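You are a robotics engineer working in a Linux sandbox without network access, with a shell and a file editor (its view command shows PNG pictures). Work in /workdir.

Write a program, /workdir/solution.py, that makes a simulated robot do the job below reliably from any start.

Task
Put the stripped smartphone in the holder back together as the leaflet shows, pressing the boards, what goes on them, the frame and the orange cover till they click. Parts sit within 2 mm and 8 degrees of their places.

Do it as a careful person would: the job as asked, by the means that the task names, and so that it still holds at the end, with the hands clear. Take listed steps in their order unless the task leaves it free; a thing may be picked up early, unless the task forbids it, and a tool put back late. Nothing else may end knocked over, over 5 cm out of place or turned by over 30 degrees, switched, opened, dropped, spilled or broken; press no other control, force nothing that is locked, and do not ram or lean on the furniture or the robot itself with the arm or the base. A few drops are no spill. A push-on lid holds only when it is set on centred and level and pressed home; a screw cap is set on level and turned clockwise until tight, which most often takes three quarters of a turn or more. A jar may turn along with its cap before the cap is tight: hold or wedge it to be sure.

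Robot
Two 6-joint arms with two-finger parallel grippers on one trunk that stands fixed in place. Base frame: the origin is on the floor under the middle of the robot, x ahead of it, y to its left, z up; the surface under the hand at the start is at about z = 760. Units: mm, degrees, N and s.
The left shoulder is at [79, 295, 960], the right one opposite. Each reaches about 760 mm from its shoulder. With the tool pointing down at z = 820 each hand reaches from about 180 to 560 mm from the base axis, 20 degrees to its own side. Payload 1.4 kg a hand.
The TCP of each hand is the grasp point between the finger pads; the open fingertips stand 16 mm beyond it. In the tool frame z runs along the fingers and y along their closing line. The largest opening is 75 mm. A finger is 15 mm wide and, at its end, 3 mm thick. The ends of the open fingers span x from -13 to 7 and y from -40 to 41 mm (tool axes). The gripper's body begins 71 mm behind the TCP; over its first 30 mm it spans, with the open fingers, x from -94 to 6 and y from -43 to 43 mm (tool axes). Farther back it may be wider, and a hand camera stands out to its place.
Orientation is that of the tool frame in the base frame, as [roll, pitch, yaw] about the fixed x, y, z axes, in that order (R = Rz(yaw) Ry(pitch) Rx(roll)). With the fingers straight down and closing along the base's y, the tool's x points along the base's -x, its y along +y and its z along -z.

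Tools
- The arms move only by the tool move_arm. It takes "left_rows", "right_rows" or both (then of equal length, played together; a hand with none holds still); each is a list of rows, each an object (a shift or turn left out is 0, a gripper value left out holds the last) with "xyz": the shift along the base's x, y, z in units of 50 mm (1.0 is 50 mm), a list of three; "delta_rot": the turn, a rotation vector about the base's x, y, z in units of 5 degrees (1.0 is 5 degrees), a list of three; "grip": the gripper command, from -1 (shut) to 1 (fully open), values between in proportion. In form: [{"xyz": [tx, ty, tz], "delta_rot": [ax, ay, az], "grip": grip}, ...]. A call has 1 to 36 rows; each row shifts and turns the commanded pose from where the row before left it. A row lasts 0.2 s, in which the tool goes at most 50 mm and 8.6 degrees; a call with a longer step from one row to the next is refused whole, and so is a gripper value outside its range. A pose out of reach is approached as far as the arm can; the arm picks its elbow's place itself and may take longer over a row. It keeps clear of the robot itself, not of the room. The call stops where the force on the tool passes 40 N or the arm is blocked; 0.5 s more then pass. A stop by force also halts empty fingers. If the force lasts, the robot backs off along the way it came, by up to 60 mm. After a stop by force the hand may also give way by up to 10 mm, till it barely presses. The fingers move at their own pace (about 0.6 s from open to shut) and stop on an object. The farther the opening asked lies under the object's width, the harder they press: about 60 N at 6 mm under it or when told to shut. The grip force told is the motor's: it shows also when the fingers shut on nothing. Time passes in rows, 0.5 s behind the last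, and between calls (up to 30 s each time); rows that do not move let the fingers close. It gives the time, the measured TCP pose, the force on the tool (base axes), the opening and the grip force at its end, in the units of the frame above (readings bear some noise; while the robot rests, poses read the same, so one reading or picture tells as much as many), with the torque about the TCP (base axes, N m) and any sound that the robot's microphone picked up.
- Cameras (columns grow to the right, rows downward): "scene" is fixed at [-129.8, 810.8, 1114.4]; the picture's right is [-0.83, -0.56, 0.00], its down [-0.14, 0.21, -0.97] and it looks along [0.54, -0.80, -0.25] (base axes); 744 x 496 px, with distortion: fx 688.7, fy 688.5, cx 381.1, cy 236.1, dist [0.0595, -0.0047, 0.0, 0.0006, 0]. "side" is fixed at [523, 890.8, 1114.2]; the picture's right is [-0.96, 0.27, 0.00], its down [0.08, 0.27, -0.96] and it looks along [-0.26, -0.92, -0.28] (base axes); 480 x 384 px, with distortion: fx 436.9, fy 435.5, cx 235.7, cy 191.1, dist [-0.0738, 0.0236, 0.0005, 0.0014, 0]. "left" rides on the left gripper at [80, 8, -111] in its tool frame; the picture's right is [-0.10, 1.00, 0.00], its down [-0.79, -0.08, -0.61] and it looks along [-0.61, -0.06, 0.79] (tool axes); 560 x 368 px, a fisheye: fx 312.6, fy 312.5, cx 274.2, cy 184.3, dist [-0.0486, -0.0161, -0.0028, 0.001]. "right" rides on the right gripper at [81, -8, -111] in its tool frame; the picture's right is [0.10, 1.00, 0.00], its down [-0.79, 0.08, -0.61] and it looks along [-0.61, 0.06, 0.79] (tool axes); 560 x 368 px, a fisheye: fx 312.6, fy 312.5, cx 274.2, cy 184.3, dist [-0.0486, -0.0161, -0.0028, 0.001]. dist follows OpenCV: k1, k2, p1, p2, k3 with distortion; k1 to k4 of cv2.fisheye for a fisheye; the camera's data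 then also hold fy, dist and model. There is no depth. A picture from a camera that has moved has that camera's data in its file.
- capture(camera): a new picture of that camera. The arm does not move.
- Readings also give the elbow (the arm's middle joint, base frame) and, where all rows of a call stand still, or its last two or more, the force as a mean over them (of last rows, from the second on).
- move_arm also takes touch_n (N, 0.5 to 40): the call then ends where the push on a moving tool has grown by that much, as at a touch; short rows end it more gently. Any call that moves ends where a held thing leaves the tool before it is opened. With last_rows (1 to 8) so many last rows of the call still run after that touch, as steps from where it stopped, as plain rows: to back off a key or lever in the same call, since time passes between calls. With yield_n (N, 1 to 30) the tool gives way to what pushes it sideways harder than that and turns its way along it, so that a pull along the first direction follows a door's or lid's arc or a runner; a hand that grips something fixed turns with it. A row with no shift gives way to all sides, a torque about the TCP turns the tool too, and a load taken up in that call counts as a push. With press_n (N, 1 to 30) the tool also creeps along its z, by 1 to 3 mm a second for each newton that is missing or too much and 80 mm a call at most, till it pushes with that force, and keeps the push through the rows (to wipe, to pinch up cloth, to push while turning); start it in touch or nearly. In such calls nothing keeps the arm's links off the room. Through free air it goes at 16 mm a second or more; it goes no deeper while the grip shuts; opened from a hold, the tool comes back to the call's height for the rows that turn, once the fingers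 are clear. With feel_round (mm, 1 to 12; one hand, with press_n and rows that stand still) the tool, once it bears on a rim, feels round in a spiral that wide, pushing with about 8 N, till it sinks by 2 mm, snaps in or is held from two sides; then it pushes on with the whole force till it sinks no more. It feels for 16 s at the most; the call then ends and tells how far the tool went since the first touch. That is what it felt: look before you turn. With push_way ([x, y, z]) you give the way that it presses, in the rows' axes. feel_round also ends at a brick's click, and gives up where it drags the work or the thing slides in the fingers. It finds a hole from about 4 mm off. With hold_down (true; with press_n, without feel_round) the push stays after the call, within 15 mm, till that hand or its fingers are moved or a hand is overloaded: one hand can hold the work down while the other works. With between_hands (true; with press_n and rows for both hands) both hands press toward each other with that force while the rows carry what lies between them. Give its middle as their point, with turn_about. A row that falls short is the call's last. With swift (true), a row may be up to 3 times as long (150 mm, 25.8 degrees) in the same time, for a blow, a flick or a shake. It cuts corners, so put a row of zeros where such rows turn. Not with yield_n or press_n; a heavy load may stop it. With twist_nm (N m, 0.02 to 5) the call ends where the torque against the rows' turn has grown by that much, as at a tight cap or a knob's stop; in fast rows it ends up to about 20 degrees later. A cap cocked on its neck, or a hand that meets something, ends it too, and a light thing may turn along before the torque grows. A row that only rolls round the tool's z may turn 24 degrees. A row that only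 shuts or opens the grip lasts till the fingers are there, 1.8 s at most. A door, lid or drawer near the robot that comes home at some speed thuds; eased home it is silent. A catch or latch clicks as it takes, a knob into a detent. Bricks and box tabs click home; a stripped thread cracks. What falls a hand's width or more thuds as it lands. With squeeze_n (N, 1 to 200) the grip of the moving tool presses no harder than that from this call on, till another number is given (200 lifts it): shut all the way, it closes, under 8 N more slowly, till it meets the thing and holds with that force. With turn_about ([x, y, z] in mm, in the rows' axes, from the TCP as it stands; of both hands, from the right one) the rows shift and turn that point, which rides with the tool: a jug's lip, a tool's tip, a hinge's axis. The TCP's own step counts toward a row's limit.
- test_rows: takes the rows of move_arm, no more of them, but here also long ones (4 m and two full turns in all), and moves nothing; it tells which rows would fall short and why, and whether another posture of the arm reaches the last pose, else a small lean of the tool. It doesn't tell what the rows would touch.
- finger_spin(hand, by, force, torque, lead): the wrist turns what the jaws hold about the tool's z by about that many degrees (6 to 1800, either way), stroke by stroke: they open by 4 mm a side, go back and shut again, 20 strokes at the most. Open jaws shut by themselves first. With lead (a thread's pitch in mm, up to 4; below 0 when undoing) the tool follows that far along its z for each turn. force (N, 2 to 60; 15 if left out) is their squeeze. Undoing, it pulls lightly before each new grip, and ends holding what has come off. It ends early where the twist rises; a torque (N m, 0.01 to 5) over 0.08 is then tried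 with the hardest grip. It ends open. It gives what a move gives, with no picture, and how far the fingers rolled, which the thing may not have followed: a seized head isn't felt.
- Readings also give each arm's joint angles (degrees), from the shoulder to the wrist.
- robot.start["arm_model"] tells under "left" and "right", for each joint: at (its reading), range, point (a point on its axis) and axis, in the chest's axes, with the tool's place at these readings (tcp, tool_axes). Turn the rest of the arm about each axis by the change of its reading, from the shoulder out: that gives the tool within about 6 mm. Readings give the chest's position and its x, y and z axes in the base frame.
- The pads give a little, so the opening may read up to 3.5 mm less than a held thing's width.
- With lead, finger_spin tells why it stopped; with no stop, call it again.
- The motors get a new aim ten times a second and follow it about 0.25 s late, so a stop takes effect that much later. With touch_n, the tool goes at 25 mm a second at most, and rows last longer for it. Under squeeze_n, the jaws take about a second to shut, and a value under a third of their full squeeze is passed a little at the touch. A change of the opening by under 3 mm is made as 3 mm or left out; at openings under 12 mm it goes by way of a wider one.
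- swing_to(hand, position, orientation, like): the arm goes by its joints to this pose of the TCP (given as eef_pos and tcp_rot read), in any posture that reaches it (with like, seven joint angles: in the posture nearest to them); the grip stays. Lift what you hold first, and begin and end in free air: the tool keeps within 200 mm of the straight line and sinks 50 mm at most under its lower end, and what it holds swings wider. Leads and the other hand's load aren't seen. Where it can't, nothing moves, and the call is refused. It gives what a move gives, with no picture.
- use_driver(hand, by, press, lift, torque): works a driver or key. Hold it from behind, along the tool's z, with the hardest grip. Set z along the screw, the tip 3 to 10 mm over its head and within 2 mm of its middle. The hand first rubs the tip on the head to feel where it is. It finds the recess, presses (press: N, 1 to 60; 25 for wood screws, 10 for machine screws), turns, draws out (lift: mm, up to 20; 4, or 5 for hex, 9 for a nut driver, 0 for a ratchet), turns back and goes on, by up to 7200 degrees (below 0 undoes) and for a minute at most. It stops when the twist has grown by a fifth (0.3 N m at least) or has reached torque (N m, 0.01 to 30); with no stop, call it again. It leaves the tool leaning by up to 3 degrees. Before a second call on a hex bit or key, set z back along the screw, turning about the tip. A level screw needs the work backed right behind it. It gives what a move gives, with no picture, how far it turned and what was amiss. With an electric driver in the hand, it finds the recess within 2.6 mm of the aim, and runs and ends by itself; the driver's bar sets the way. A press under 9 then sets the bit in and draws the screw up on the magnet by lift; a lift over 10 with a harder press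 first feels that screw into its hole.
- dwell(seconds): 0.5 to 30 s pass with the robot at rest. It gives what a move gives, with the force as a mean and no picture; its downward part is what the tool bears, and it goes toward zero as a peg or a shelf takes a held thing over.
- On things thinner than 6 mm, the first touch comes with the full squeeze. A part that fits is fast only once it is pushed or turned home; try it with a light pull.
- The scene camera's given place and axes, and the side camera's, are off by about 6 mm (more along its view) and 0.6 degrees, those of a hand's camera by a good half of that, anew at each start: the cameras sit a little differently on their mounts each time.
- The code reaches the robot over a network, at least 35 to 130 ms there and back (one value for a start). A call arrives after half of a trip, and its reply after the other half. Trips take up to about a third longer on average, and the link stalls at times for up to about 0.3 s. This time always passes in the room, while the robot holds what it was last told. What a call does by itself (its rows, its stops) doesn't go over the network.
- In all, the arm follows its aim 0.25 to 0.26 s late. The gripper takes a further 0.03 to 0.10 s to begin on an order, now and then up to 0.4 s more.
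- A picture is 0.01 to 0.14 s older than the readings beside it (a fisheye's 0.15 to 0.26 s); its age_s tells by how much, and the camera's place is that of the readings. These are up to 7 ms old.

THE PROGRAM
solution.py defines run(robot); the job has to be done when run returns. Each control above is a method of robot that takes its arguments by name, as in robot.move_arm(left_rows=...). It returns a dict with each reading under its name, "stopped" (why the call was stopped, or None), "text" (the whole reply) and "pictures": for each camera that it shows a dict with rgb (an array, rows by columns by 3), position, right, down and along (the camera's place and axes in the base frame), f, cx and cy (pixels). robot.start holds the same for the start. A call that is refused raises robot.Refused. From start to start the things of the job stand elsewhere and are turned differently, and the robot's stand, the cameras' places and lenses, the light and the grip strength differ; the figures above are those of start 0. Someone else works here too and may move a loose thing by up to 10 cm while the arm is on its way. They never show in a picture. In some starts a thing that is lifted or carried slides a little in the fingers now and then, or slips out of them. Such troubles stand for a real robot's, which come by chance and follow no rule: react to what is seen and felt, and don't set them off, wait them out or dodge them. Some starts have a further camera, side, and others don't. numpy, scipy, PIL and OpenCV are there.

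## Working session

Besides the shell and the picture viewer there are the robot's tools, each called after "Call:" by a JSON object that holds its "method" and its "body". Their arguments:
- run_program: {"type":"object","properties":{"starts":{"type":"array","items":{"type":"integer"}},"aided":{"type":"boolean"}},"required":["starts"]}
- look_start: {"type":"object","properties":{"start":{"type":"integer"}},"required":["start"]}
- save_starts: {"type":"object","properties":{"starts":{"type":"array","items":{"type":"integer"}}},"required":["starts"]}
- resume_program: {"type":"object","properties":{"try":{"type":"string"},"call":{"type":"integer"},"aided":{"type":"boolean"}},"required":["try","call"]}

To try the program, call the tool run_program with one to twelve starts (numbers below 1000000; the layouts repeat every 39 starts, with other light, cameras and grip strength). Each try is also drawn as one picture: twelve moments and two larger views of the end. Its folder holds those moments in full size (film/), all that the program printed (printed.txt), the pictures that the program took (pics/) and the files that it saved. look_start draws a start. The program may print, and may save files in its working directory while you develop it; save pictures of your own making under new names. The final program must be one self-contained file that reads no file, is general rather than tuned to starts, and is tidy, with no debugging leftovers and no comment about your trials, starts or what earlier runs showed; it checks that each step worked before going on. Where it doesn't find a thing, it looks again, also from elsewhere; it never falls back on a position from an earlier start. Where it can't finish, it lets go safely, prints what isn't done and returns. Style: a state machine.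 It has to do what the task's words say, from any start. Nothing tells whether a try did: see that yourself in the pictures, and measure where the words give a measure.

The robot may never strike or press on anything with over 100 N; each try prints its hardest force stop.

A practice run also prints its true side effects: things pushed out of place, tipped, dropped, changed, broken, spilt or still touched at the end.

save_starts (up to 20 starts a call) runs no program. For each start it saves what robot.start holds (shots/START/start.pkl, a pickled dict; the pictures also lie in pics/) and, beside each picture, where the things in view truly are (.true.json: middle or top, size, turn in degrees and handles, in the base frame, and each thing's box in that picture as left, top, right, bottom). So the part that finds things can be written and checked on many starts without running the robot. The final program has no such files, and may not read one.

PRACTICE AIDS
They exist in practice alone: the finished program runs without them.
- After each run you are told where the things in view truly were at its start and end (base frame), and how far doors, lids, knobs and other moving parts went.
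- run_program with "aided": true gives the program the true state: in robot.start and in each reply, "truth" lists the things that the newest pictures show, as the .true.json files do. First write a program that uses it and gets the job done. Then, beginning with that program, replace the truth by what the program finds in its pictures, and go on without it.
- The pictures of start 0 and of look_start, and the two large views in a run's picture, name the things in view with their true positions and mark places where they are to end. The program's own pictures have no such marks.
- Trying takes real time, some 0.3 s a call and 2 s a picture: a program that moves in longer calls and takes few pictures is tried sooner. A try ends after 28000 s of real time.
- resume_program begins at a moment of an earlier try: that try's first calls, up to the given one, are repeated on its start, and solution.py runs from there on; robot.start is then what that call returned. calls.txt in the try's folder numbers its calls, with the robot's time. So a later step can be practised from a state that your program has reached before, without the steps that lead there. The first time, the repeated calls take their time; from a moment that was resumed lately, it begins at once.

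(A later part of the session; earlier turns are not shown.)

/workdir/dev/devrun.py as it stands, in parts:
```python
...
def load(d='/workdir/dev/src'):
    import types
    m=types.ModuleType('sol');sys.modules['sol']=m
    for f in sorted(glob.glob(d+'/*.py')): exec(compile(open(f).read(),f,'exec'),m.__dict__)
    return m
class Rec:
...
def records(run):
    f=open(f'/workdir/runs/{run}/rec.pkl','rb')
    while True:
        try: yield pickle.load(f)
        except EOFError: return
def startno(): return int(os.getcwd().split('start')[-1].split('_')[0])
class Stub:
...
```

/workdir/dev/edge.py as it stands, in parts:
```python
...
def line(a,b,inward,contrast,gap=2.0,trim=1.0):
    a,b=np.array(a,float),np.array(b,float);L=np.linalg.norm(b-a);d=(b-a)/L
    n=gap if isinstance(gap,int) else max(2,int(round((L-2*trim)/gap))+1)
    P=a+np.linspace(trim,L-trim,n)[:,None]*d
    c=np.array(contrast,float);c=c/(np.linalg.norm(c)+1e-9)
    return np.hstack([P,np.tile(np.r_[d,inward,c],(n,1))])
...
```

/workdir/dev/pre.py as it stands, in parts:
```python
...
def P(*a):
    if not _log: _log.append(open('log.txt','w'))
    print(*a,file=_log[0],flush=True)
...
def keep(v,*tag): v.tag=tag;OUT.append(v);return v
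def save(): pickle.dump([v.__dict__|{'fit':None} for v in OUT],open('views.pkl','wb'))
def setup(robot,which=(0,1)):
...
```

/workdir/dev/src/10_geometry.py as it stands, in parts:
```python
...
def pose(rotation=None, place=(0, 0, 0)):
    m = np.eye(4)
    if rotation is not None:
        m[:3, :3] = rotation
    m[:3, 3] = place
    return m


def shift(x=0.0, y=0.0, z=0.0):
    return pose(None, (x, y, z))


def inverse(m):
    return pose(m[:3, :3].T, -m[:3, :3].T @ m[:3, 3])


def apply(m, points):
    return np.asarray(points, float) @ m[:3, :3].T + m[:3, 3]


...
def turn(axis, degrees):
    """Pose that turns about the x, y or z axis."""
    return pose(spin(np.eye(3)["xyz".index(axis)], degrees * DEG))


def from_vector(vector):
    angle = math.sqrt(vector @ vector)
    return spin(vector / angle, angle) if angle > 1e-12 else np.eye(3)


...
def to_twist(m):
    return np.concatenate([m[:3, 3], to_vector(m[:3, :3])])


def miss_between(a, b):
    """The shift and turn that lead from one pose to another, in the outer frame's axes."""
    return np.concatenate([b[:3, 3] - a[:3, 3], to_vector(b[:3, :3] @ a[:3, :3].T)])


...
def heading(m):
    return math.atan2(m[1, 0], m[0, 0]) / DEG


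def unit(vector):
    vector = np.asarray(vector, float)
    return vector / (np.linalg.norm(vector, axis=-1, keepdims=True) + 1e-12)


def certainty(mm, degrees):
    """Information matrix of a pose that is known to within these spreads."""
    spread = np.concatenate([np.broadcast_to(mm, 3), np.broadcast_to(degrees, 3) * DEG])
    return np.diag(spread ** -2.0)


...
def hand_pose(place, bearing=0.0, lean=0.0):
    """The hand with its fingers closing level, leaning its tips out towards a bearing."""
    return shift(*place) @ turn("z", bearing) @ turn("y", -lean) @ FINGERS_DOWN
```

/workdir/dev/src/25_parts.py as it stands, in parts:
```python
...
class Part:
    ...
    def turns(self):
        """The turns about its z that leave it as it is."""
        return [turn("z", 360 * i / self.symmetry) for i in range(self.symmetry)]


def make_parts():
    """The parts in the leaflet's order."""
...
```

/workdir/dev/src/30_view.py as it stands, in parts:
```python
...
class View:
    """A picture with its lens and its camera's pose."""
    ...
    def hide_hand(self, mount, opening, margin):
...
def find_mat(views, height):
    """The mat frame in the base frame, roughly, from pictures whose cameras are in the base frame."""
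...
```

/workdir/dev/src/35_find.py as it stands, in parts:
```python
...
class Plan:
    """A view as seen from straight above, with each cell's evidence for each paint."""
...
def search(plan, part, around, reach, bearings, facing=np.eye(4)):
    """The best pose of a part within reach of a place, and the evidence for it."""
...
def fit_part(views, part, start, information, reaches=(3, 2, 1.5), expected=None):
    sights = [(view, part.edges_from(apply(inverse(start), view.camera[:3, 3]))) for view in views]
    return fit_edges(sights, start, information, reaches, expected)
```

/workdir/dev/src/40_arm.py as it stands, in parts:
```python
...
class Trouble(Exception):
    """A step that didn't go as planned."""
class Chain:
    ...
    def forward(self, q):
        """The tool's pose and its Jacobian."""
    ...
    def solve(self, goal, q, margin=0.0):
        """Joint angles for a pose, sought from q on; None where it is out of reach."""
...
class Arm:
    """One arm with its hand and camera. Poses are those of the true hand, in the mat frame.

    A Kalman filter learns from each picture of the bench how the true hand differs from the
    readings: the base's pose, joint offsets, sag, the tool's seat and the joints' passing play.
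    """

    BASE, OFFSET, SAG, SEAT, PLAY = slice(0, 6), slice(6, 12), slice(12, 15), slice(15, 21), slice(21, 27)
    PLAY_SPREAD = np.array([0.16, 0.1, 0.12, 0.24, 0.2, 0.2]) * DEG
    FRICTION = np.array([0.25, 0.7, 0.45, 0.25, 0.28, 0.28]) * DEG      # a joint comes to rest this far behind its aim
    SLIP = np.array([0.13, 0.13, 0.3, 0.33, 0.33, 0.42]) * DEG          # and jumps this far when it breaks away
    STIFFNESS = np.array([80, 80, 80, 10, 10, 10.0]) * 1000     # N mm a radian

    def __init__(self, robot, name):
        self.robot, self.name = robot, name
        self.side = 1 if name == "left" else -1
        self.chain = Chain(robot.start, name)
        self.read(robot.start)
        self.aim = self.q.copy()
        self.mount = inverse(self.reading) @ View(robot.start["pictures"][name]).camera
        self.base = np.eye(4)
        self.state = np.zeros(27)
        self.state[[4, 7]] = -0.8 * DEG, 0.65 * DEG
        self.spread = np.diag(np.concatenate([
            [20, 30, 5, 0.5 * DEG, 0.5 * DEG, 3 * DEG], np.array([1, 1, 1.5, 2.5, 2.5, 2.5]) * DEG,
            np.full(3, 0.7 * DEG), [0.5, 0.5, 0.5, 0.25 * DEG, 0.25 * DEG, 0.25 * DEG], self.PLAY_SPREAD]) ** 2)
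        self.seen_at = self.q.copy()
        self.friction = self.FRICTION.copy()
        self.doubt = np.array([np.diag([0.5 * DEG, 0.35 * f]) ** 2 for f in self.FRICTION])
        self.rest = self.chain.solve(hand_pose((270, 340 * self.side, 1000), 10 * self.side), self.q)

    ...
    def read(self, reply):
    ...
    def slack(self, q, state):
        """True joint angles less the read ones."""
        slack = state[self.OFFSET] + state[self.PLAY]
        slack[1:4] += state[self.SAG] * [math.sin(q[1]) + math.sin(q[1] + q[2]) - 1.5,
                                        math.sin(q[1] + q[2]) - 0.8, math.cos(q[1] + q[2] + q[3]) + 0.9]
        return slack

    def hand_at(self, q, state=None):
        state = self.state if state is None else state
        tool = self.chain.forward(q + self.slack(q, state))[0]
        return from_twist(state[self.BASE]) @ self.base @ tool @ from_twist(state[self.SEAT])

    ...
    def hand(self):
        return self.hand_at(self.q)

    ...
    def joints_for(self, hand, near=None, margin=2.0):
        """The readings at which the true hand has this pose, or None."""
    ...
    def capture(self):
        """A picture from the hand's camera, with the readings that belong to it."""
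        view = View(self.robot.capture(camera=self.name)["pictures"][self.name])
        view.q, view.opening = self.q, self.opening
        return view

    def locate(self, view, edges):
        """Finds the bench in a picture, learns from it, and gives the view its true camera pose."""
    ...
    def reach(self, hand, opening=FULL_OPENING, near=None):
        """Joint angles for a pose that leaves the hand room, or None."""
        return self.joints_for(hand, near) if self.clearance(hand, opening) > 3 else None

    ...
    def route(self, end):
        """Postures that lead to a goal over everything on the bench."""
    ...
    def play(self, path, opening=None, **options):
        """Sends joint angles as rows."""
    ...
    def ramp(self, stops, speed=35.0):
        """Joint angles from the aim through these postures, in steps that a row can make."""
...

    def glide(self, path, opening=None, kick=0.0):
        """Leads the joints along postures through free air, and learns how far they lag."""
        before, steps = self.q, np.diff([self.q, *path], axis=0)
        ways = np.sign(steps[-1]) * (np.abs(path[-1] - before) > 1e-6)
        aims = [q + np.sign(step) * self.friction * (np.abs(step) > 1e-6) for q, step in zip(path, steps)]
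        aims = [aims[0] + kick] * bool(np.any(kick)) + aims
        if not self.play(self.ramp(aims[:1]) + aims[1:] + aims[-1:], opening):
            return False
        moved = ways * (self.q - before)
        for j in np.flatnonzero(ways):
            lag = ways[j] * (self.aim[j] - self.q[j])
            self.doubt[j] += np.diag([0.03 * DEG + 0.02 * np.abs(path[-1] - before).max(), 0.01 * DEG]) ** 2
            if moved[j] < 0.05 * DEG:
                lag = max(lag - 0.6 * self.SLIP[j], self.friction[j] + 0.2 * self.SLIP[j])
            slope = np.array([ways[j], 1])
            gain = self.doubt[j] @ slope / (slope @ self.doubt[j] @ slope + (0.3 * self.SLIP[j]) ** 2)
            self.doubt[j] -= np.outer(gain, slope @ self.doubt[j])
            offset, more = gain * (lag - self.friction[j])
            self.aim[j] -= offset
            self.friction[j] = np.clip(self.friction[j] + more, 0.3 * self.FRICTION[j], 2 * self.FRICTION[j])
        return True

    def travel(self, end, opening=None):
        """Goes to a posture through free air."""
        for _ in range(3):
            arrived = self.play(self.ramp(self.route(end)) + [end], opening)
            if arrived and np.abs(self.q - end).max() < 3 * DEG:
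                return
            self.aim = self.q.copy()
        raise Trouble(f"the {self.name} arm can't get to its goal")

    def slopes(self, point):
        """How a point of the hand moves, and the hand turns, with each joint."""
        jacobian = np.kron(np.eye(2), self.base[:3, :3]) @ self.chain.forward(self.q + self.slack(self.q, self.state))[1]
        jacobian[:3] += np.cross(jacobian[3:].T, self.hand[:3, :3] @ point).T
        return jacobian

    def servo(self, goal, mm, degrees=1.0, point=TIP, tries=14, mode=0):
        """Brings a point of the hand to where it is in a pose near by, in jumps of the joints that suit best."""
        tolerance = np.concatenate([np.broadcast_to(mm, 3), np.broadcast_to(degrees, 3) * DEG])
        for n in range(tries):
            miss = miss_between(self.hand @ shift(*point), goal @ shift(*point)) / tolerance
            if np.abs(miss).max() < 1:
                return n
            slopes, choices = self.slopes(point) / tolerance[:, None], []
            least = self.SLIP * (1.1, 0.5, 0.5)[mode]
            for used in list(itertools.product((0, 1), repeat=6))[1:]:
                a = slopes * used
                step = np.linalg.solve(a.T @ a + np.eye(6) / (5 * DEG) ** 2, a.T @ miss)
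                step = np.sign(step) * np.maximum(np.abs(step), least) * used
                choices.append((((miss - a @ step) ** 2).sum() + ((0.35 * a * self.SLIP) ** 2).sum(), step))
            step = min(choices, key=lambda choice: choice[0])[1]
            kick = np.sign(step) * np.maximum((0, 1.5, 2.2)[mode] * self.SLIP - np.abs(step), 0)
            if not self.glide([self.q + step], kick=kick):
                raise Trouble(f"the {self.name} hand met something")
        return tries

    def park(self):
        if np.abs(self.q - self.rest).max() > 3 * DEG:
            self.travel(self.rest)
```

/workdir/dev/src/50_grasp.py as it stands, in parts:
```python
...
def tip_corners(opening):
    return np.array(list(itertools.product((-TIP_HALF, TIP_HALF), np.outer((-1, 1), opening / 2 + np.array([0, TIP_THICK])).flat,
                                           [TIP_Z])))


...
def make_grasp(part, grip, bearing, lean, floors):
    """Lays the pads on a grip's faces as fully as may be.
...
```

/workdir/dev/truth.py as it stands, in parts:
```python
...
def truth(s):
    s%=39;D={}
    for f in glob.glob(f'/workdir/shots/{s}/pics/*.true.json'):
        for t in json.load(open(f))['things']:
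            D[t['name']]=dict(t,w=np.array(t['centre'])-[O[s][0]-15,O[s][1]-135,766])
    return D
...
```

```bash
cd /workdir/dev; cat > an16.py <<'E'
from pre import *
def series(run,nm):
    R=list(devrun.records(run));a=Arm(devrun.Stub(R[0][2]),nm);c=a.reading.copy();qc=a.q.copy();D=[]
    for n,kw,r in R[1:]:
        if n=='move_arm' and nm+'_rows' in kw and 'refused' not in r:
            A=[]
            for row in kw[nm+'_rows']:
                c[:3,3]+=50*np.array(row['xyz']);c[:3,:3]=from_vector(np.array(row['delta_rot'])*5*DEG)@c[:3,:3]
                q=a.chain.solve(c,qc,-.1);qc=qc if q is None else q;A.append(qc)
            a.read(r);D.append((np.array(A),a.q.copy(),r['t'],a.force,np.array(r[nm+'_ft_torque']),a.chain.forward(a.q)[1]))
    return D
if __name__=='__main__':
    for s,nm in ((32,'right'),(9,'left')): pickle.dump(series(f'016_start{s}',nm),open(f's16_{s}.pkl','wb'))
    D=pickle.load(open('s16_32.pkl','rb'))
    for i in range(60,95): print(len(D[i][0]),'lag',(D[i][0][-1]-D[i][1])/DEG,'dq',(D[i][1]-D[i-1][1])/DEG)
E
python an16.py
```

```text
3 lag [ 0.05  0.35 -0.16  0.1   0.14 -0.13] dq [ 0.05  0.15 -0.33  0.36 -0.01 -0.07]
2 lag [ 0.06  0.29 -0.03 -0.14  0.09 -0.41] dq [ 0.03  0.27 -0.45  0.17  0.01 -1.18]
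3 lag [-0.08  0.38 -0.18  0.    0.1   0.22] dq [-0.14  0.14 -0.31  0.51  0.03  1.28]
2 lag [ 0.01  0.62 -0.49  0.07  0.1  -0.15] dq [ 0.09  0.02  0.   -0.1   0.03 -0.  ]
2 lag [ 0.03  0.69 -0.41 -0.09 -0.09 -0.54] dq [ 0.06  0.04 -0.07  0.05  0.19 -0.96]
3 lag [ 0.13  0.55 -0.17 -0.19  0.2   0.4 ] dq [-0.03  0.22 -0.32  0.47 -0.08  0.37]
3 lag [-0.02  0.67 -0.38 -0.09 -0.05  0.  ] dq [ 0.12  0.05 -0.11 -0.04  0.18  0.52]
3 lag [-0.02  0.73 -0.37 -0.16 -0.03 -0.7 ] dq [ 0.11  0.08 -0.11  0.02  0.13 -0.79]
3 lag [-0.03  0.71 -0.34 -0.    0.13  0.14] dq [-0.2   0.14 -0.16  0.24  0.    1.  ]
3 lag [-0.06  0.37  0.05 -0.32 -0.32 -0.57] dq [ 0.19  0.46 -0.53  0.18 -0.24 -1.01]
3 lag [-0.11 -0.26 -0.49  0.2   0.04  0.14] dq [-0.16 -0.08 -0.04  0.21  0.07  0.96]
3 lag [ 0.02 -0.4  -0.06 -0.18  0.05 -0.37] dq [ 0.08  0.07 -0.47  0.5   0.03 -0.65]
3 lag [ 0.03  0.71 -0.49  0.01  0.08 -0.6 ] dq [ 0.06  0.03 -0.01 -0.16 -0.   -0.43]
3 lag [-0.17  0.62 -0.34 -0.19  0.03  0.03] dq [-0.07  0.18 -0.17  0.49  0.07  1.15]
3 lag [-0.16  0.76 -0.5  -0.05  0.14 -0.22] dq [-0.06 -0.01 -0.   -0.16 -0.04 -0.  ]
3 lag [ 0.07  0.65 -0.2  -0.19  0.08 -0.42] dq [-0.04  0.19 -0.3  -0.03  0.01 -0.73]
3 lag [-0.03  0.56 -0.19  0.04  0.01  0.29] dq [ 0.07  0.24 -0.33  0.33  0.1   0.78]
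3 lag [-0.03  0.64 -0.42  0.14  0.08 -0.13] dq [ 0.07  0.03 -0.1   0.22  0.02 -0.02]
3 lag [ 0.    0.37 -0.04 -0.05  0.07 -0.64] dq [ 0.03  0.34 -0.48  0.27  0.01 -0.58]
3 lag [ 0.   -0.36 -0.17  0.    0.06 -0.35] dq [ 0.03  0.01 -0.39  0.33  0.02 -0.55]
3 lag [-0.05  0.66 -0.48  0.08  0.08 -0.19] dq [ 0.08  0.05 -0.05  0.21  0.01  0.05]
2 lag [-0.4   0.78 -0.48 -0.01  0.03 -0.71] dq [-0.3   0.85 -0.02 -0.11  0.04 -0.81]
3 lag [-0.38 -1.57  0.54 -0.62  0.07 -0.24] dq [-0.22 -1.22  3.12 -2.55  0.    0.9 ]
3 lag [-0.25 -1.07 -0.26 -0.12  0.07 -0.68] dq [ 0.07 -0.73  0.05 -0.21 -0.02 -1.02]
3 lag [-0.33  0.4   0.28 -0.45  0.11 -0.04] dq [-0.18  0.69 -0.47  0.53 -0.04  0.6 ]
3 lag [-0.19 -0.41  0.01 -0.18 -0.15 -0.59] dq [ 0.04  0.01 -0.21 -0.27 -0.42 -0.98]
3 lag [-0.24  0.49 -0.1   0.06  0.06  0.03] dq [-0.25  0.09 -0.1   0.19  0.05  0.74]
3 lag [-0.11  0.23 -0.1   0.09  0.03 -0.32] dq [ 0.03  0.36 -0.1   0.19 -0.55  0.  ]
3 lag [-0.27 -0.87 -0.45  0.46  0.13 -0.3 ] dq [-0.14 -0.64  0.19 -0.16  0.06 -0.02]
3 lag [-0.08  0.59  0.05 -0.27  0.05 -0.37] dq [ 0.    0.25 -0.28  0.67  0.14  0.6 ]
3 lag [-0.18  0.53 -0.04 -0.15  0.08 -0.33] dq [ 0.1   0.28 -0.2  -0.08  0.12  0.44]
3 lag [-0.04  0.43  0.   -0.34  0.19 -0.41] dq [-0.05  0.21 -0.21  0.09 -0.61 -2.38]
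3 lag [-0.03 -0.24  0.09 -0.37  0.24  0.41] dq [-0.05 -0.03 -0.34  0.55  0.8   0.68]
3 lag [ 0.15  0.55  0.06 -0.33  0.17  0.37] dq [ 0.16  0.12 -0.29 -0.01 -0.    0.57]
3 lag [ 0.    0.36  0.17 -0.2   0.19  0.19] dq [-0.06  0.43 -0.41  0.32 -0.02  0.49]
```

```bash
cd /workdir/dev; cat > plot.py <<'E'
import cv2,numpy as np
def panel(series,xr,yr,title='',size=(330,300)):
    im=np.full((size[1],size[0],3),255,np.uint8)
    f=lambda x,y:(int((x-xr[0])/(xr[1]-xr[0])*size[0]),int(size[1]-(y-yr[0])/(yr[1]-yr[0])*size[1]))
    for r,ax in ((xr,0),(yr,1)):
        st=10**np.floor(np.log10((r[1]-r[0])/3));st*=5 if (r[1]-r[0])/st>20 else 1
        for v in np.arange(np.ceil(r[0]/st),r[1]/st)*st:
            a,b=(f(v,yr[0]),f(v,yr[1])) if ax==0 else (f(xr[0],v),f(xr[1],v));cv2.line(im,a,b,(120,)*3 if abs(v)<1e-9 else (225,)*3);cv2.putText(im,'%g'%round(v,3),(a[0]+2,a[1]-3),0,.3,(0,0,0))
    for (x,y),c in zip(series,[(0,0,220),(220,0,0),(0,150,0),(0,0,0),(200,0,200),(0,160,200)]):
        for u,v in zip(x,y): cv2.circle(im,f(u,v),1,c,-1)
    cv2.putText(im,title,(30,14),0,.45,(0,0,0));cv2.rectangle(im,(0,0),(size[0]-1,size[1]-1),(0,0,0));return im
def grid(P,n,name): cv2.imwrite(name,np.vstack([np.hstack(P[i:i+n]) for i in range(0,len(P),n)]))
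E
python - <<'E'
from pre import *
from plot import *
from scipy.ndimage import uniform_filter1d as uf
Pn=[]
for s in (32,9):
    D=pickle.load(open(f's16_{s}.pkl','rb'));A=np.array([d[0][-1] for d in D])/DEG;Q=np.array([d[1] for d in D])/DEG;n=np.array([len(d[0]) for d in D]);K=np.array([d[0][0] for d in D])/DEG
    lag=A-Q;b=uf(np.clip(lag,-4,4),41,axis=0);x=A[1:]-Q[:-1]-b[1:];dq=np.diff(Q,axis=0);nk=np.abs(K-A)[1:]<.02
    for j in range(6): Pn.append(panel([(x[nk[:,j],j],dq[nk[:,j],j]),(x[~nk[:,j],j],dq[~nk[:,j],j])],(-1.6,1.6),(-1.6,1.6),f'{s} J{j+1}',(250,250)))
    if s==32: T=[panel([(np.arange(len(lag)),lag[:,j])],(0,len(lag)),(-3,3),f'lag J{j+1}',(250,250)) for j in range(6)]
grid(Pn+T,6,'../pics/j.png')
E
```

```text
(no output)
```

View /workdir/pics/j.png

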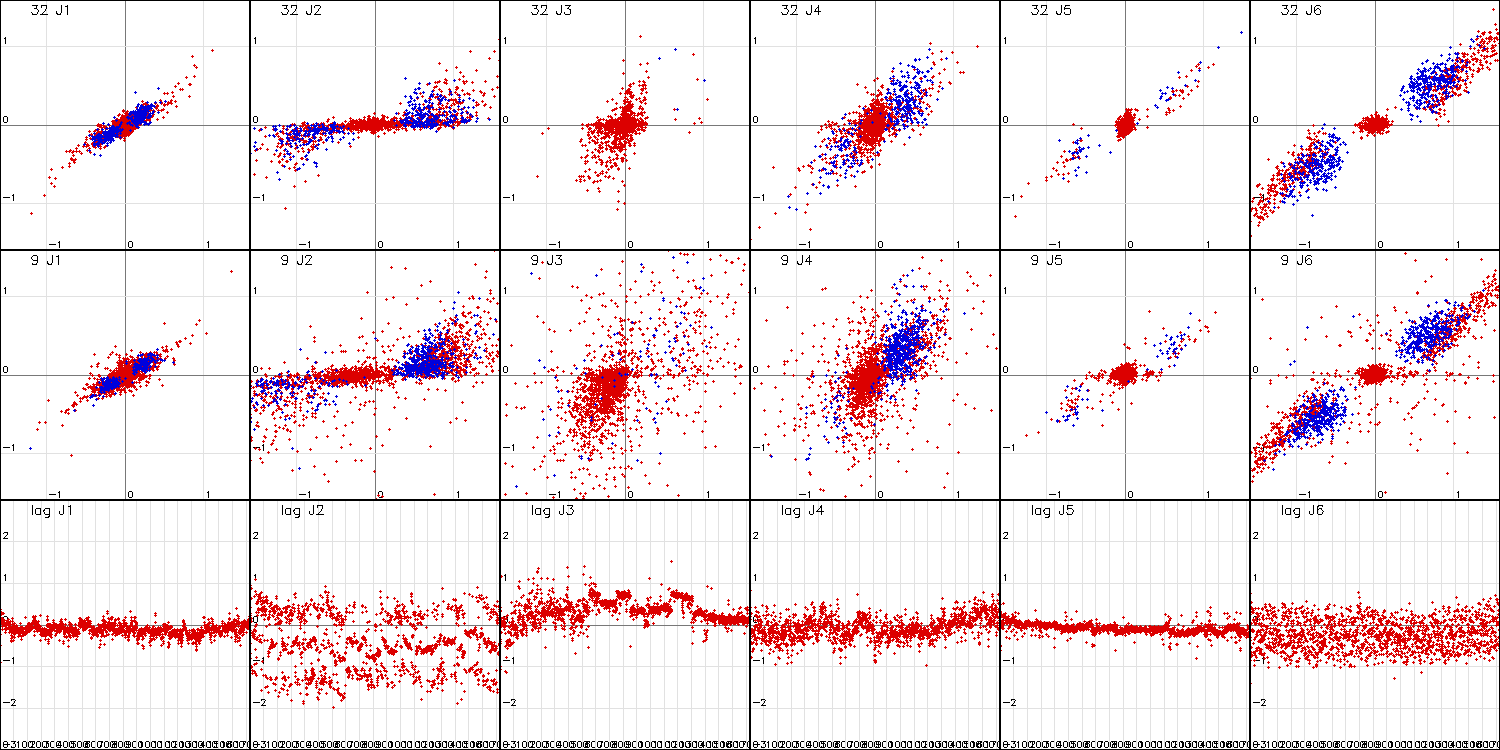

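```bash
cd /workdir; cat > solution.py <<'E'
import sys; sys.path.insert(0,'/workdir/dev')
from pre import *
def run(robot):
    robot=devrun.Rec(robot); s=devrun.startno()
    k={4:0,32:1,27:0,9:0}[s]
    arms=[Arm(robot,n) for n in('left','right')]
    mat=find_mat([View(p) for p in robot.start['pictures'].values()],766)
    for a in arms: a.base=inverse(mat)
    for a in arms[::-1]: a.park()
    a=arms[k];rng=np.random.default_rng(s);D=[]
    for l in (0,10,20,30,40):
        q0=a.reach(hand_pose((0,0,70),0,l))
        if q0 is not None and q0[2]>30*DEG: break
    a.travel(q0,20);h0=a.hand_at(q0);F=np.array([.2,.8,.45,.2,.2,.4])*DEG
    way=np.zeros(6);E=[[] for _ in range(5)]
    for t in range(45):
        m=t%5;g=shift(*rng.uniform(-4,4,3))@h0@turn('z',rng.uniform(-2,2));es=[];before=a.q;last=np.zeros(6)
        for n in range(8):
            miss=miss_between(a.hand@shift(*TIP),g@shift(*TIP))
            w=np.array([1,1,.6,.4/DEG,.4/DEG,.5/DEG]);J=a.slopes(TIP)*w[:,None]
            e=np.linalg.solve(J.T@J+np.diag(np.array([.2,.3,1,.6,1,.8])/DEG)**2*(n>0),J.T@(miss*w))
            big=np.abs(e)>np.array([.03,.04,.08,.08,.08,.2])*DEG;new=np.where(big,np.sign(e),way)
            ff=(new-way)*F;way=new
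            if m==0: path=[a.aim+.5*ff+.4*e,a.aim+.5*ff+.8*e]
            if m==1: path=[a.aim+.5*e,a.aim+e]
            if m==2: path=[a.aim+.8*ff+.4*e,a.aim+.8*ff+.8*e]
            if m==3: q=a.aim+(1 if n==0 else .6)*e;path=[q+(-1)**i*x*F*[0,1,-1,0,0,0] for i,x in enumerate((2,1.7,1.4,1.1))]+[q]
            if m==4: q=a.aim+(1 if n==0 else .7)*e;path=[q+np.sign(e)*big*F*1.5,q,q]
            a.play(path);es.append(miss_between(a.hand@shift(*TIP),g@shift(*TIP))/[1,1,1,DEG,DEG,DEG])
        E[m].append(es)
    for m in range(5):
        e=np.array(E[m]);P(m);P(np.sqrt((e**2).mean(0)).T[[0,1,2,4,5]]);P('best',np.sort(np.abs(e[:,:,:3]*[1,1,.6]).max(2).min(1)))
    pickle.dump(E,open('x.pkl','wb'))
E
```

```text
(no output)
```

Call:
{"method": "run_program", "body": {"starts": [32,9]}}

```text
start 32: the program ran to its end; ended at 441 s after 363 calls; force stops 0; side effects: none; picture: runs/017_start32/film.png
truly, at the start (base frame, mm): earpiece middle [338.0, -252.0, 769.0], turned -101.0 degrees; selfie camera middle [452.0, -255.0, 769.0], turned 55.0 degrees; headphone module middle [205.0, -109.0, 763.0], turned -156.0 degrees; vibration motor middle [356.0, -220.0, 769.0], turned 75.0 degrees; slim battery middle [291.0, -315.0, 769.0], turned 171.0 degrees; logic board middle [425.0, 75.0, 776.0], turned -90.0 degrees; charging board middle [440.0, -195.0, 776.0], turned -90.0 degrees; main camera middle [350.0, 208.0, 769.0], turned -33.0 degrees; wide camera middle [486.0, 210.0, 769.0], turned 26.0 degrees; shield can middle [260.0, 75.0, 775.0], turned -90.0 degrees; sim reader middle [260.0, -45.0, 775.0], turned -90.0 degrees; loudspeaker middle [322.0, 19.0, 769.0], turned 98.0 degrees; link strip middle [218.0, -163.0, 766.0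], turned -126.0 degrees; connector clip middle [313.0, -135.0, 775.0], turned -90.0 degrees; mid frame middle [261.0, 214.0, 771.0], turned 59.0 degrees; rear cover middle [410.0, -363.0, 771.0], turned 34.0 degrees
truly, at the end (base frame, mm): earpiece middle [338.0, -252.0, 769.0], turned -101.0 degrees; selfie camera middle [452.0, -255.0, 769.0], turned 55.0 degrees; headphone module middle [205.0, -109.0, 763.0], turned -156.0 degrees; vibration motor middle [356.0, -220.0, 769.0], turned 75.0 degrees; slim battery middle [291.0, -315.0, 769.0], turned 171.0 degrees; logic board middle [425.0, 75.0, 776.0], turned -90.0 degrees; charging board middle [440.0, -195.0, 776.0], turned -90.0 degrees; main camera middle [350.0, 208.0, 769.0], turned -33.0 degrees; wide camera middle [486.0, 210.0, 769.0], turned 26.0 degrees; shield can middle [260.0, 75.0, 775.0], turned -90.0 degrees; sim reader middle [260.0, -45.0, 775.0], turned -90.0 degrees; loudspeaker middle [322.0, 19.0, 769.0], turned 98.0 degrees; link strip middle [218.0, -163.0, 766.0], turned -126.0 degrees; connector clip middle [313.0, -135.0, 775.0], turned -90.0 degrees; mid frame middle [261.0, 214.0, 771.0], turned 59.0 degrees; rear cover middle [410.0, -363.0, 771.0], turned 34.0 degrees

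start 9: the program ran to its end; ended at 437 s after 363 calls; force stops 0; side effects: none; picture: runs/017_start9/film.png
truly, at the start (base frame, mm): earpiece middle [576.0, 38.0, 769.0], turned -174.0 degrees; selfie camera middle [518.0, -50.0, 769.0], turned 86.0 degrees; headphone module middle [565.0, 368.0, 769.0], turned 43.0 degrees; vibration motor middle [310.0, 284.0, 763.0], turned -26.0 degrees; slim battery middle [355.0, -10.0, 769.0], turned 29.0 degrees; logic board middle [525.0, 275.0, 776.0], turned -90.0 degrees; charging board middle [540.0, 5.0, 776.0], turned -90.0 degrees; main camera middle [443.0, 441.0, 769.0], turned 71.0 degrees; wide camera middle [324.0, 246.0, 769.0], turned 101.0 degrees; shield can middle [360.0, 275.0, 775.0], turned -90.0 degrees; sim reader middle [360.0, 155.0, 775.0], turned -90.0 degrees; loudspeaker middle [427.0, 29.0, 769.0], turned 16.0 degrees; link strip middle [393.0, 154.0, 769.0], turned 134.0 degrees; connector clip middle [413.0, 65.0, 775.0], turned -90.0 degrees; mid frame middle [570.0, 458.0, 769.0], turned -25.0 degrees; rear cover middle [480.0, -165.0, 771.0], turned 106.0 degrees
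truly, at the end (base frame, mm): earpiece middle [576.0, 38.0, 769.0], turned -174.0 degrees; selfie camera middle [518.0, -50.0, 769.0], turned 86.0 degrees; headphone module middle [565.0, 368.0, 769.0], turned 43.0 degrees; vibration motor middle [310.0, 284.0, 763.0], turned -26.0 degrees; slim battery middle [355.0, -10.0, 769.0], turned 29.0 degrees; logic board middle [525.0, 275.0, 776.0], turned -90.0 degrees; charging board middle [540.0, 5.0, 776.0], turned -90.0 degrees; main camera middle [443.0, 441.0, 769.0], turned 71.0 degrees; wide camera middle [324.0, 246.0, 769.0], turned 101.0 degrees; shield can middle [360.0, 275.0, 775.0], turned -90.0 degrees; sim reader middle [360.0, 155.0, 775.0], turned -90.0 degrees; loudspeaker middle [427.0, 29.0, 769.0], turned 16.0 degrees; link strip middle [393.0, 154.0, 769.0], turned 134.0 degrees; connector clip middle [413.0, 65.0, 775.0], turned -90.0 degrees; mid frame middle [570.0, 458.0, 769.0], turned -25.0 degrees; rear cover middle [480.0, -165.0, 771.0], turned 106.0 degrees
```

```bash
cd /workdir; paste runs/017_start32/log.txt runs/017_start9/log.txt
```

```text
0	0
[[1.61 0.94 0.79 0.83 0.91 0.7  0.75 1.18]	[[1.5  1.15 0.83 1.07 1.26 0.98 1.22 1.1 ]
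 [1.52 0.98 0.54 0.53 0.59 0.67 0.64 0.88]	 [1.08 0.98 0.84 0.71 0.62 0.36 0.62 0.84]
 [4.62 1.57 0.61 0.56 0.84 1.53 1.33 1.61]	 [2.91 3.18 1.75 1.69 2.17 2.43 3.03 3.12]
 [0.55 0.3  0.23 0.24 0.25 0.28 0.26 0.28]	 [0.51 0.44 0.32 0.23 0.37 0.27 0.37 0.31]
 [0.6  0.43 0.37 0.26 0.23 0.17 0.13 0.11]]	 [0.48 0.41 0.2  0.21 0.13 0.11 0.17 0.14]]
best [0.17 0.24 0.26 0.37 0.42 0.55 0.57 0.69 0.77]	best [0.25 0.42 0.55 0.56 0.65 0.7  0.77 0.86 1.32]
1	1
[[1.51 1.08 0.72 0.4  0.69 0.62 0.7  0.67]	[[2.07 1.36 1.   1.17 1.1  1.55 1.17 0.69]
 [1.34 0.94 0.57 0.51 0.41 0.54 0.65 0.57]	 [1.41 0.97 0.43 0.37 0.48 0.66 0.54 0.35]
 [2.35 1.78 1.26 1.11 0.93 0.99 1.17 1.14]	 [6.53 4.11 2.83 2.96 2.83 2.41 2.29 1.57]
 [0.29 0.32 0.24 0.19 0.24 0.16 0.23 0.19]	 [0.89 0.48 0.36 0.32 0.32 0.38 0.3  0.18]
 [0.6  0.37 0.31 0.28 0.16 0.13 0.13 0.15]]	 [0.61 0.46 0.27 0.22 0.14 0.08 0.09 0.09]]
best [0.14 0.16 0.31 0.36 0.5  0.54 0.61 0.76 0.77]	best [0.36 0.4  0.49 0.55 0.6  0.72 0.74 0.75 0.86]
2	2
[[2.62 1.13 1.42 1.   1.44 1.31 0.73 1.  ]	[[2.93 1.92 2.37 1.32 1.57 2.02 1.9  2.13]
 [1.46 0.87 0.9  1.04 0.71 0.97 0.65 0.92]	 [2.33 0.92 0.89 0.38 1.12 0.89 0.91 1.11]
 [4.34 3.82 2.1  2.37 2.04 1.33 0.74 1.2 ]	 [6.53 2.88 2.99 1.29 2.23 2.87 2.8  2.96]
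 [0.69 0.53 0.48 0.35 0.28 0.29 0.08 0.2 ]	 [0.76 0.57 0.61 0.3  0.51 0.56 0.58 0.59]
 [0.56 0.31 0.23 0.19 0.18 0.16 0.21 0.1 ]]	 [0.64 0.36 0.26 0.21 0.17 0.12 0.13 0.15]]
best [0.26 0.27 0.37 0.37 0.57 0.59 0.6  0.81 0.84]	best [0.3  0.37 0.39 0.6  0.61 1.01 1.11 1.31 1.77]
3	3
[[1.5  1.15 1.24 1.1  1.03 1.12 0.88 1.1 ]	[[2.47 1.34 0.94 1.32 1.2  0.56 1.46 1.4 ]
 [1.85 1.1  1.03 0.92 0.59 0.82 0.89 0.81]	 [1.5  1.15 0.61 0.59 0.74 0.54 0.64 0.43]
 [3.75 3.68 1.71 0.79 0.94 0.99 1.52 0.79]	 [5.98 3.61 3.92 2.41 2.76 2.11 3.11 2.35]
 [0.46 0.4  0.24 0.29 0.3  0.22 0.25 0.23]	 [0.89 0.46 0.32 0.38 0.32 0.22 0.42 0.42]
 [0.32 0.24 0.19 0.11 0.13 0.15 0.18 0.14]]	 [0.42 0.29 0.22 0.18 0.14 0.17 0.17 0.13]]
best [0.16 0.19 0.19 0.22 0.4  0.47 0.47 0.57 0.6 ]	best [0.37 0.39 0.39 0.43 0.45 0.62 0.79 0.83 1.68]
4	4
[[1.92 0.62 0.96 0.68 0.45 0.72 0.68 0.77]	[[1.93 0.91 0.86 0.92 1.33 0.65 0.73 0.5 ]
 [1.54 0.66 0.66 0.52 0.35 0.54 0.7  0.45]	 [1.1  0.68 0.45 0.61 0.56 0.55 0.25 0.37]
 [1.78 0.61 0.87 0.84 0.84 0.73 0.79 0.72]	 [2.95 2.65 2.4  2.78 1.87 1.65 1.99 1.65]
 [0.24 0.22 0.27 0.18 0.18 0.21 0.19 0.13]	 [0.44 0.28 0.33 0.32 0.31 0.27 0.22 0.25]
 [0.21 0.2  0.19 0.16 0.17 0.12 0.06 0.09]]	 [0.23 0.16 0.17 0.15 0.13 0.12 0.12 0.11]]
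best [0.16 0.21 0.22 0.25 0.34 0.36 0.39 0.45 0.45]	best [0.18 0.2  0.39 0.46 0.57 0.62 0.63 0.82 0.95]
```

```bash
cd /workdir; python - <<'E'
p='dev/src/40_arm.py';s=open(p).read()
s=s.replace('''    FRICTION = np.array([0.25, 0.7, 0.45, 0.25, 0.28, 0.28]) * DEG      # a joint comes to rest this far behind its aim
    SLIP = np.array([0.13, 0.13, 0.3, 0.33, 0.33, 0.42]) * DEG          # and jumps this far when it breaks away
''','''    KICK = np.array([0.3, 1.2, 0.7, 0.3, 0.3, 0.6]) * DEG       # a passing push of the aim that overcomes friction
    LEAST = np.array([0.03, 0.04, 0.08, 0.08, 0.08, 0.2]) * DEG     # smaller steps aren't worth a kick
''')
s=s.replace('''        self.friction = self.FRICTION.copy()
        self.doubt = np.array([np.diag([0.5 * DEG, 0.35 * f]) ** 2 for f in self.FRICTION])
''','''        self.kick = self.KICK.copy()
        self.load = np.zeros(6)     # the part of the aim that makes the hand press
''')
i=s.index('    def glide');j=s.index('    def park')
s=s[:i]+'''    def travel(self, end, opening=None):
        """Goes to a posture through free air."""
        for _ in range(3):
            path = self.ramp(self.route(end))
            way = np.sign(end - ([self.aim] + path)[max(len(path) - 3, 0)])
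            if self.play(path + [end + 0.7 * way * self.kick, end], opening) and np.abs(self.q - end).max() < 3 * DEG:
                return
            self.aim = self.q.copy()
        raise Trouble(f"the {self.name} arm can't get to its goal")

    def slopes(self, point):
        """How a point of the hand moves, and the hand turns, with each joint."""
        jacobian = np.kron(np.eye(2), self.base[:3, :3]) @ self.chain.forward(self.q + self.slack(self.q, self.state))[1]
        jacobian[:3] += np.cross(jacobian[3:].T, self.hand[:3, :3] @ point).T
        return jacobian

    def step(self, change, speed=12.0, opening=None):
        """Moves the joints by this much, with a kick that frees them from friction."""
        end, way = self.aim + change, np.sign(change) * (np.abs(change) > self.LEAST)
        path = [q + way * self.kick for q in self.ramp([end], speed)]
        if not self.play(path + [end, end], opening):
            raise Trouble(f"the {self.name} hand met something")

    def servo(self, goal, mm, degrees=1.0, point=TIP, tries=12):
        """Brings a point of the hand to where it is in a pose near by; tells whether it got within the tolerance."""
        tolerance = np.concatenate([np.broadcast_to(mm, 3), np.broadcast_to(degrees, 3) * DEG])
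        weights = tolerance[:3].min() / tolerance
        for count in range(tries + 1):
            miss = miss_between(self.hand @ shift(*point), goal @ shift(*point))
            if np.abs(miss / tolerance).max() < 1 + max(count - tries / 2, 0) / tries:
                self.aim, self.count = self.q.copy(), count
                return True
            if count == tries:
                break
            far = count == 0 or np.linalg.norm(miss[:3]) > 5
            slopes = self.slopes(point) * weights[:, None]
            reluctance = np.diag(np.array([0.2, 0.3, 1, 0.6, 1, 0.8]) * (0.05 if far else 1) / DEG) ** 2
            change = np.linalg.solve(slopes.T @ slopes + reluctance, slopes.T @ (weights * miss))
            before = self.q
            self.step(change * (1 if far else 0.7))
            if not far:
                made, asked = (self.q - before) * np.sign(change), np.abs(change) > 1.5 * self.LEAST
                self.kick *= np.where(asked & (made < 0.2 * np.abs(change)), 1.08, 1)
                self.kick *= np.where(asked & (made > 1.5 * np.abs(change) + self.LEAST), 0.88, 1)
                self.kick = np.clip(self.kick, 0.6 * self.KICK, 1.7 * self.KICK)
        self.aim, self.count = self.q + 0.5 * (self.aim - self.q), tries + 1
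        return False

    def press(self, force, sink=0.0, point=TIP, rows=3):
        """Sinks by so much and bears down with about this force at a point of the hand."""
        slopes = self.slopes(point)
        load = -force * slopes[2] / self.STIFFNESS
        change = load - self.load + np.linalg.solve(slopes, [0, 0, -sink, 0, 0, 0])
        end, way = self.aim + change, np.sign(change) * (np.abs(change) > self.LEAST)
        self.load = load
        path = [self.aim + change * (i + 1) / rows + 0.7 * way * self.kick for i in range(rows)]
        if not self.play(self.ramp(path) + [end, end]):
            raise Trouble(f"the {self.name} hand met something")

    def lift(self, rise, opening=None):
        """Stops pressing and rises straight."""
        if self.load.any():
            self.press(0)
        self.step(np.linalg.solve(self.slopes(TIP), [0, 0, rise, 0, 0, 0]) + (self.q - self.aim) * 0.7, 8, opening)

'''+s[j:]
s=s.replace('''                self.aim = self.q.copy()
                return False
        self.aim = np.array(path[-1])''','''                self.aim, self.load = self.q.copy(), np.zeros(6)
                return False
        self.aim = np.array(path[-1])''')
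open(p,'w').write(s)
E
cat > solution.py <<'E'
import sys; sys.path.insert(0,'/workdir/dev')
from pre import *
def tw(m): return to_twist(m)*[1,1,1,57.3,57.3,57.3]
def run(robot):
    robot=devrun.Rec(robot); s=devrun.startno(); TR=truth(s);rng=np.random.default_rng(s)
    a=setup(robot,(1,))[1];parts={p.name:p for p in make_parts()}
    def see(part,p,info,frozen=False,reach=6):
        v=a.capture()
        if frozen: v.hand=a.hand;v.camera=v.hand@a.mount;v.hide_hand(a.mount,v.opening,2)
        else: a.locate(v,BENCH_EDGES)
        keep(v,a.name,part.name)
        plan=Plan(v,p[:3,3],part.radius+30,.5 if part.radius<20 else 1)
        sc,q=search(plan,part,p[:3,3],reach,heading(p)+np.array([-8,0,8]))
        f=fit_part([v],part,q,info);v.part=f.pose
        return f,sc
    def seat(part): return part.on.seat@part.seat if part.on else part.seat
    for name in {4:['earpiece','charging board','loudspeaker'],32:['selfie camera','charging board','loudspeaker']}[s]:
      try:
        part=parts[name];t=[t for n,t in TR.items() if n.endswith(part.name)][0]
        p=shift(*t['w'][:2],7 if part.stand else 0)@turn('z',t['yaw']+90)
        goal=seat(part);opts=[]
        for grip in part.grips:
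            for b in ((90,-90),(0,180))[grip.axis]:
                for lean in (0,10,20,30):
                    g=make_grasp(part,grip,b,lean,[(UP,grip.floor)])
                    if a.reach(goal@g.hand,grip.width+10) is None or a.reach(shift(z=25)@goal@g.hand,grip.width+10) is None: continue
                    for T in part.turns():
                        if a.reach(p@T@g.hand,grip.width+14) is not None and a.reach(shift(z=25)@p@T@g.hand,grip.width+14) is not None: opts.append((g.cost+lean/20+abs(b)/200,g,T,b))
        if not opts: P(name,'no plan');continue
        _,g,T,b=min(opts,key=lambda o:o[0]);p=p@T;w=g.grip.width;op=w+10
        P(name,'bearing',b,'lean',g.lean,'t',robot.t)
        a.travel(a.joints_for(shift(z=25)@p@g.hand),op)
        info=certainty([2,2,3 if part.stand else .1],[.2,.2,8])
        f,sc=see(part,p,info);p=f.pose
        a.servo(shift(z=7)@p@g.hand,(1,1,2))
        f,sc=see(part,p,info,True,3);p=shift(*f.pose[:3,3])@turn('z',heading(f.pose))
        if not part.stand:
            low=lambda: apply(a.hand,tip_corners(op))[:,2].min()
            a.press(2,low());z1=low();a.press(6);z=low();P('  touch',z1,z,a.force)
            p=shift(z=z)@p;a.lift(g.grip.floor)
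            f,sc=see(part,p,info,True,3);p=shift(*f.pose[:3,3])@turn('z',heading(f.pose))
        ok=a.servo(p@g.hand,(1.2,1.2,.35),1.5);P('  at grasp',ok,a.count,tw(inverse(p@g.hand)@a.hand))
        before=inverse(a.hand)@p
        a.play([a.aim]*7,0,squeeze_n=25);P('  shut',a.opening,tw(inverse(p@g.hand)@a.hand));a.lift(25)
        v=a.capture();v.camera=a.mount;v.hide_hand(a.mount,v.opening,1)
        ex=inverse(g.hand);ex[[0,2],3]=before[[0,2],3]
        f=fit_part([v],part,ex,certainty([.7,.7,.2],[1.5,1.5,2]));held=f.pose;P('  held',round(f.share,2),tw(inverse(ex)@held),'vs plan',tw(g.hand@held))
        pt=held[:3,3];target=goal@inverse(held)
        def rel(goal=goal):
            v=a.locate(a.capture(),BENCH_EDGES);keep(v,a.name,part.name);v.part=v.hand@held
            return tw(inverse(goal)@v.hand@held)
        bay=shift(0,-15,FLOOR_Z)
        a.travel(a.joints_for(shift(z=12)@bay@inverse(held)));rel();a.servo(shift(z=4)@bay@inverse(held),(2,2,2),point=pt);e=rel(bay)
        a.press(2,e[2],pt);e1=rel(bay);a.press(6,0,pt);P('  bay',e1,rel(bay),a.force);a.lift(10)
        a.servo(shift(z=10)@target,(2,2,2),point=pt);rel()
        for k in range(16):
            feel=k>=9 and k<15;off=rng.uniform(-.8,.8,2)*(k<15) if not feel else 1.5*unit(rng.normal(size=2))
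            a.servo(shift(*off,4)@target,(.5,.5,1.2),point=pt);n=a.count;e=rel()
            a.press(2,e[2],pt);e1=rel()
            if feel:
                t0=robot.t;r=robot.move_arm(right_rows=[{}]*3,press_n=8,feel_round=3,push_way=[0,0,-1]);a.read(r)
                P('  feel',e1[:3],'->',rel(),a.force,round(robot.t-t0,1),r['stopped'],[l for l in r['text'].split('\n') if not l.startswith(('left','right','chest','t:'))])
                C=a.slopes(pt)[:3];kz=np.linalg.inv(C/a.STIFFNESS@C.T)[2,2];d=a.force[2]/kz
                a.aim=a.joints_for(shift(z=-d)@a.hand,a.q);a.load=np.zeros(6);a.step(a.q-a.aim);P('     freed',round(d,1),a.force,rel()[:3])
            else:
                a.press(6,0,pt);e2=rel();P('  try',n,e[:3],'->',e1[:3],'->',e2,a.force)
            if k<15: a.lift(6)
        if part.clicks:
            for F in (12,17,22,28):
                a.press(F,0,pt);h=a.reply.get('heard');P('  press',F,a.force,h,rel())
                if h: break
        a.press(2,0,pt);a.play([a.aim]*4,w+3);a.lift(20);a.play([a.aim]*3,60)
        f,sc=see(part,goal,certainty([1,1,1],[3,3,3]),reach=1.5);P('  final',round(sc,2),round(f.share,2),tw(inverse(goal)@f.pose))
      except Trouble as e: P('trouble',e);break
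      save()
E
python -c "
import sys;sys.path.insert(0,'dev');import solution"
```

```text
(no output)
```

Call:
{"method": "run_program", "body": {"starts": [32,4]}}

```text
start 32: the program ran to its end; ended at 1107 s after 747 calls; force stops 0; side effects: none; picture: runs/018_start32/film.png
truly, at the start (base frame, mm): earpiece middle [338.0, -252.0, 769.0], turned -101.0 degrees; selfie camera middle [452.0, -255.0, 769.0], turned 55.0 degrees; headphone module middle [205.0, -109.0, 763.0], turned -156.0 degrees; vibration motor middle [356.0, -220.0, 769.0], turned 75.0 degrees; slim battery middle [291.0, -315.0, 769.0], turned 171.0 degrees; logic board middle [425.0, 75.0, 776.0], turned -90.0 degrees; charging board middle [440.0, -195.0, 776.0], turned -90.0 degrees; main camera middle [350.0, 208.0, 769.0], turned -33.0 degrees; wide camera middle [486.0, 210.0, 769.0], turned 26.0 degrees; shield can middle [260.0, 75.0, 775.0], turned -90.0 degrees; sim reader middle [260.0, -45.0, 775.0], turned -90.0 degrees; loudspeaker middle [322.0, 19.0, 769.0], turned 98.0 degrees; link strip middle [218.0, -163.0, 766.0], turned -126.0 degrees; connector clip middle [313.0, -135.0, 775.0], turned -90.0 degrees; mid frame middle [261.0, 214.0, 771.0], turned 59.0 degrees; rear cover middle [410.0, -363.0, 771.0], turned 34.0 degrees
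truly, at the end (base frame, mm): earpiece middle [338.0, -252.0, 769.0], turned -101.0 degrees; selfie camera middle [394.0, 0.0, 788.0], turned 89.0 degrees; headphone module middle [205.0, -109.0, 763.0], turned -156.0 degrees; vibration motor middle [356.0, -220.0, 769.0], turned 75.0 degrees; slim battery middle [291.0, -315.0, 769.0], turned 171.0 degrees; logic board middle [425.0, 75.0, 776.0], turned -90.0 degrees; charging board middle [403.0, -113.0, 788.0], turned -91.0 degrees; main camera middle [350.0, 208.0, 769.0], turned -33.0 degrees; wide camera middle [486.0, 210.0, 769.0], turned 26.0 degrees; shield can middle [260.0, 75.0, 775.0], turned -90.0 degrees; sim reader middle [260.0, -45.0, 775.0], turned -90.0 degrees; loudspeaker middle [397.0, -113.0, 791.0], turned 90.0 degrees; link strip middle [218.0, -163.0, 766.0], turned -126.0 degrees; connector clip middle [313.0, -135.0, 775.0], turned -90.0 degrees; mid frame middle [261.0, 214.0, 771.0], turned 59.0 degrees; rear cover middle [410.0, -363.0, 771.0], turned 34.0 degrees

start 4: the program ran to its end; ended at 285 s after 214 calls; force stops 0; side effects: ph earpiece is still touched; picture: runs/018_start4/film.png
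truly, at the start (base frame, mm): earpiece middle [239.0, -95.0, 769.0], turned 141.0 degrees; selfie camera middle [259.0, 274.0, 769.0], turned -8.0 degrees; headphone module middle [242.0, 89.0, 769.0], turned 87.0 degrees; vibration motor middle [347.0, -72.0, 769.0], turned 177.0 degrees; slim battery middle [242.0, -5.0, 769.0], turned 69.0 degrees; logic board middle [425.0, 225.0, 776.0], turned -90.0 degrees; charging board middle [440.0, -45.0, 776.0], turned -90.0 degrees; main camera middle [298.0, -102.0, 769.0], turned 30.0 degrees; wide camera middle [329.0, 406.0, 769.0], turned 25.0 degrees; shield can middle [260.0, 225.0, 775.0], turned -90.0 degrees; sim reader middle [260.0, 105.0, 775.0], turned -90.0 degrees; loudspeaker middle [332.0, 226.0, 769.0], turned -19.0 degrees; link strip middle [389.0, -254.0, 763.0], turned -16.0 degrees; connector clip middle [313.0, 15.0, 775.0], turned -90.0 degrees; mid frame middle [282.0, 339.0, 771.0], turned 14.0 degrees; rear cover middle [424.0, -132.0, 771.0], turned 8.0 degrees
truly, at the end (base frame, mm): earpiece middle [410.0, 132.0, 788.0], turned 89.0 degrees; selfie camera middle [259.0, 274.0, 769.0], turned -8.0 degrees; headphone module middle [242.0, 89.0, 769.0], turned 87.0 degrees; vibration motor middle [347.0, -72.0, 769.0], turned 177.0 degrees; slim battery middle [242.0, -5.0, 769.0], turned 69.0 degrees; logic board middle [425.0, 225.0, 776.0], turned -90.0 degrees; charging board middle [440.0, -45.0, 776.0], turned -90.0 degrees; main camera middle [298.0, -102.0, 769.0], turned 30.0 degrees; wide camera middle [329.0, 406.0, 769.0], turned 25.0 degrees; shield can middle [260.0, 225.0, 775.0], turned -90.0 degrees; sim reader middle [260.0, 105.0, 775.0], turned -90.0 degrees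; loudspeaker middle [332.0, 226.0, 769.0], turned -19.0 degrees; link strip middle [389.0, -254.0, 763.0], turned -16.0 degrees; connector clip middle [313.0, 15.0, 775.0], turned -90.0 degrees; mid frame middle [282.0, 339.0, 771.0], turned 14.0 degrees; rear cover middle [424.0, -132.0, 771.0], turned 8.0 degrees
```

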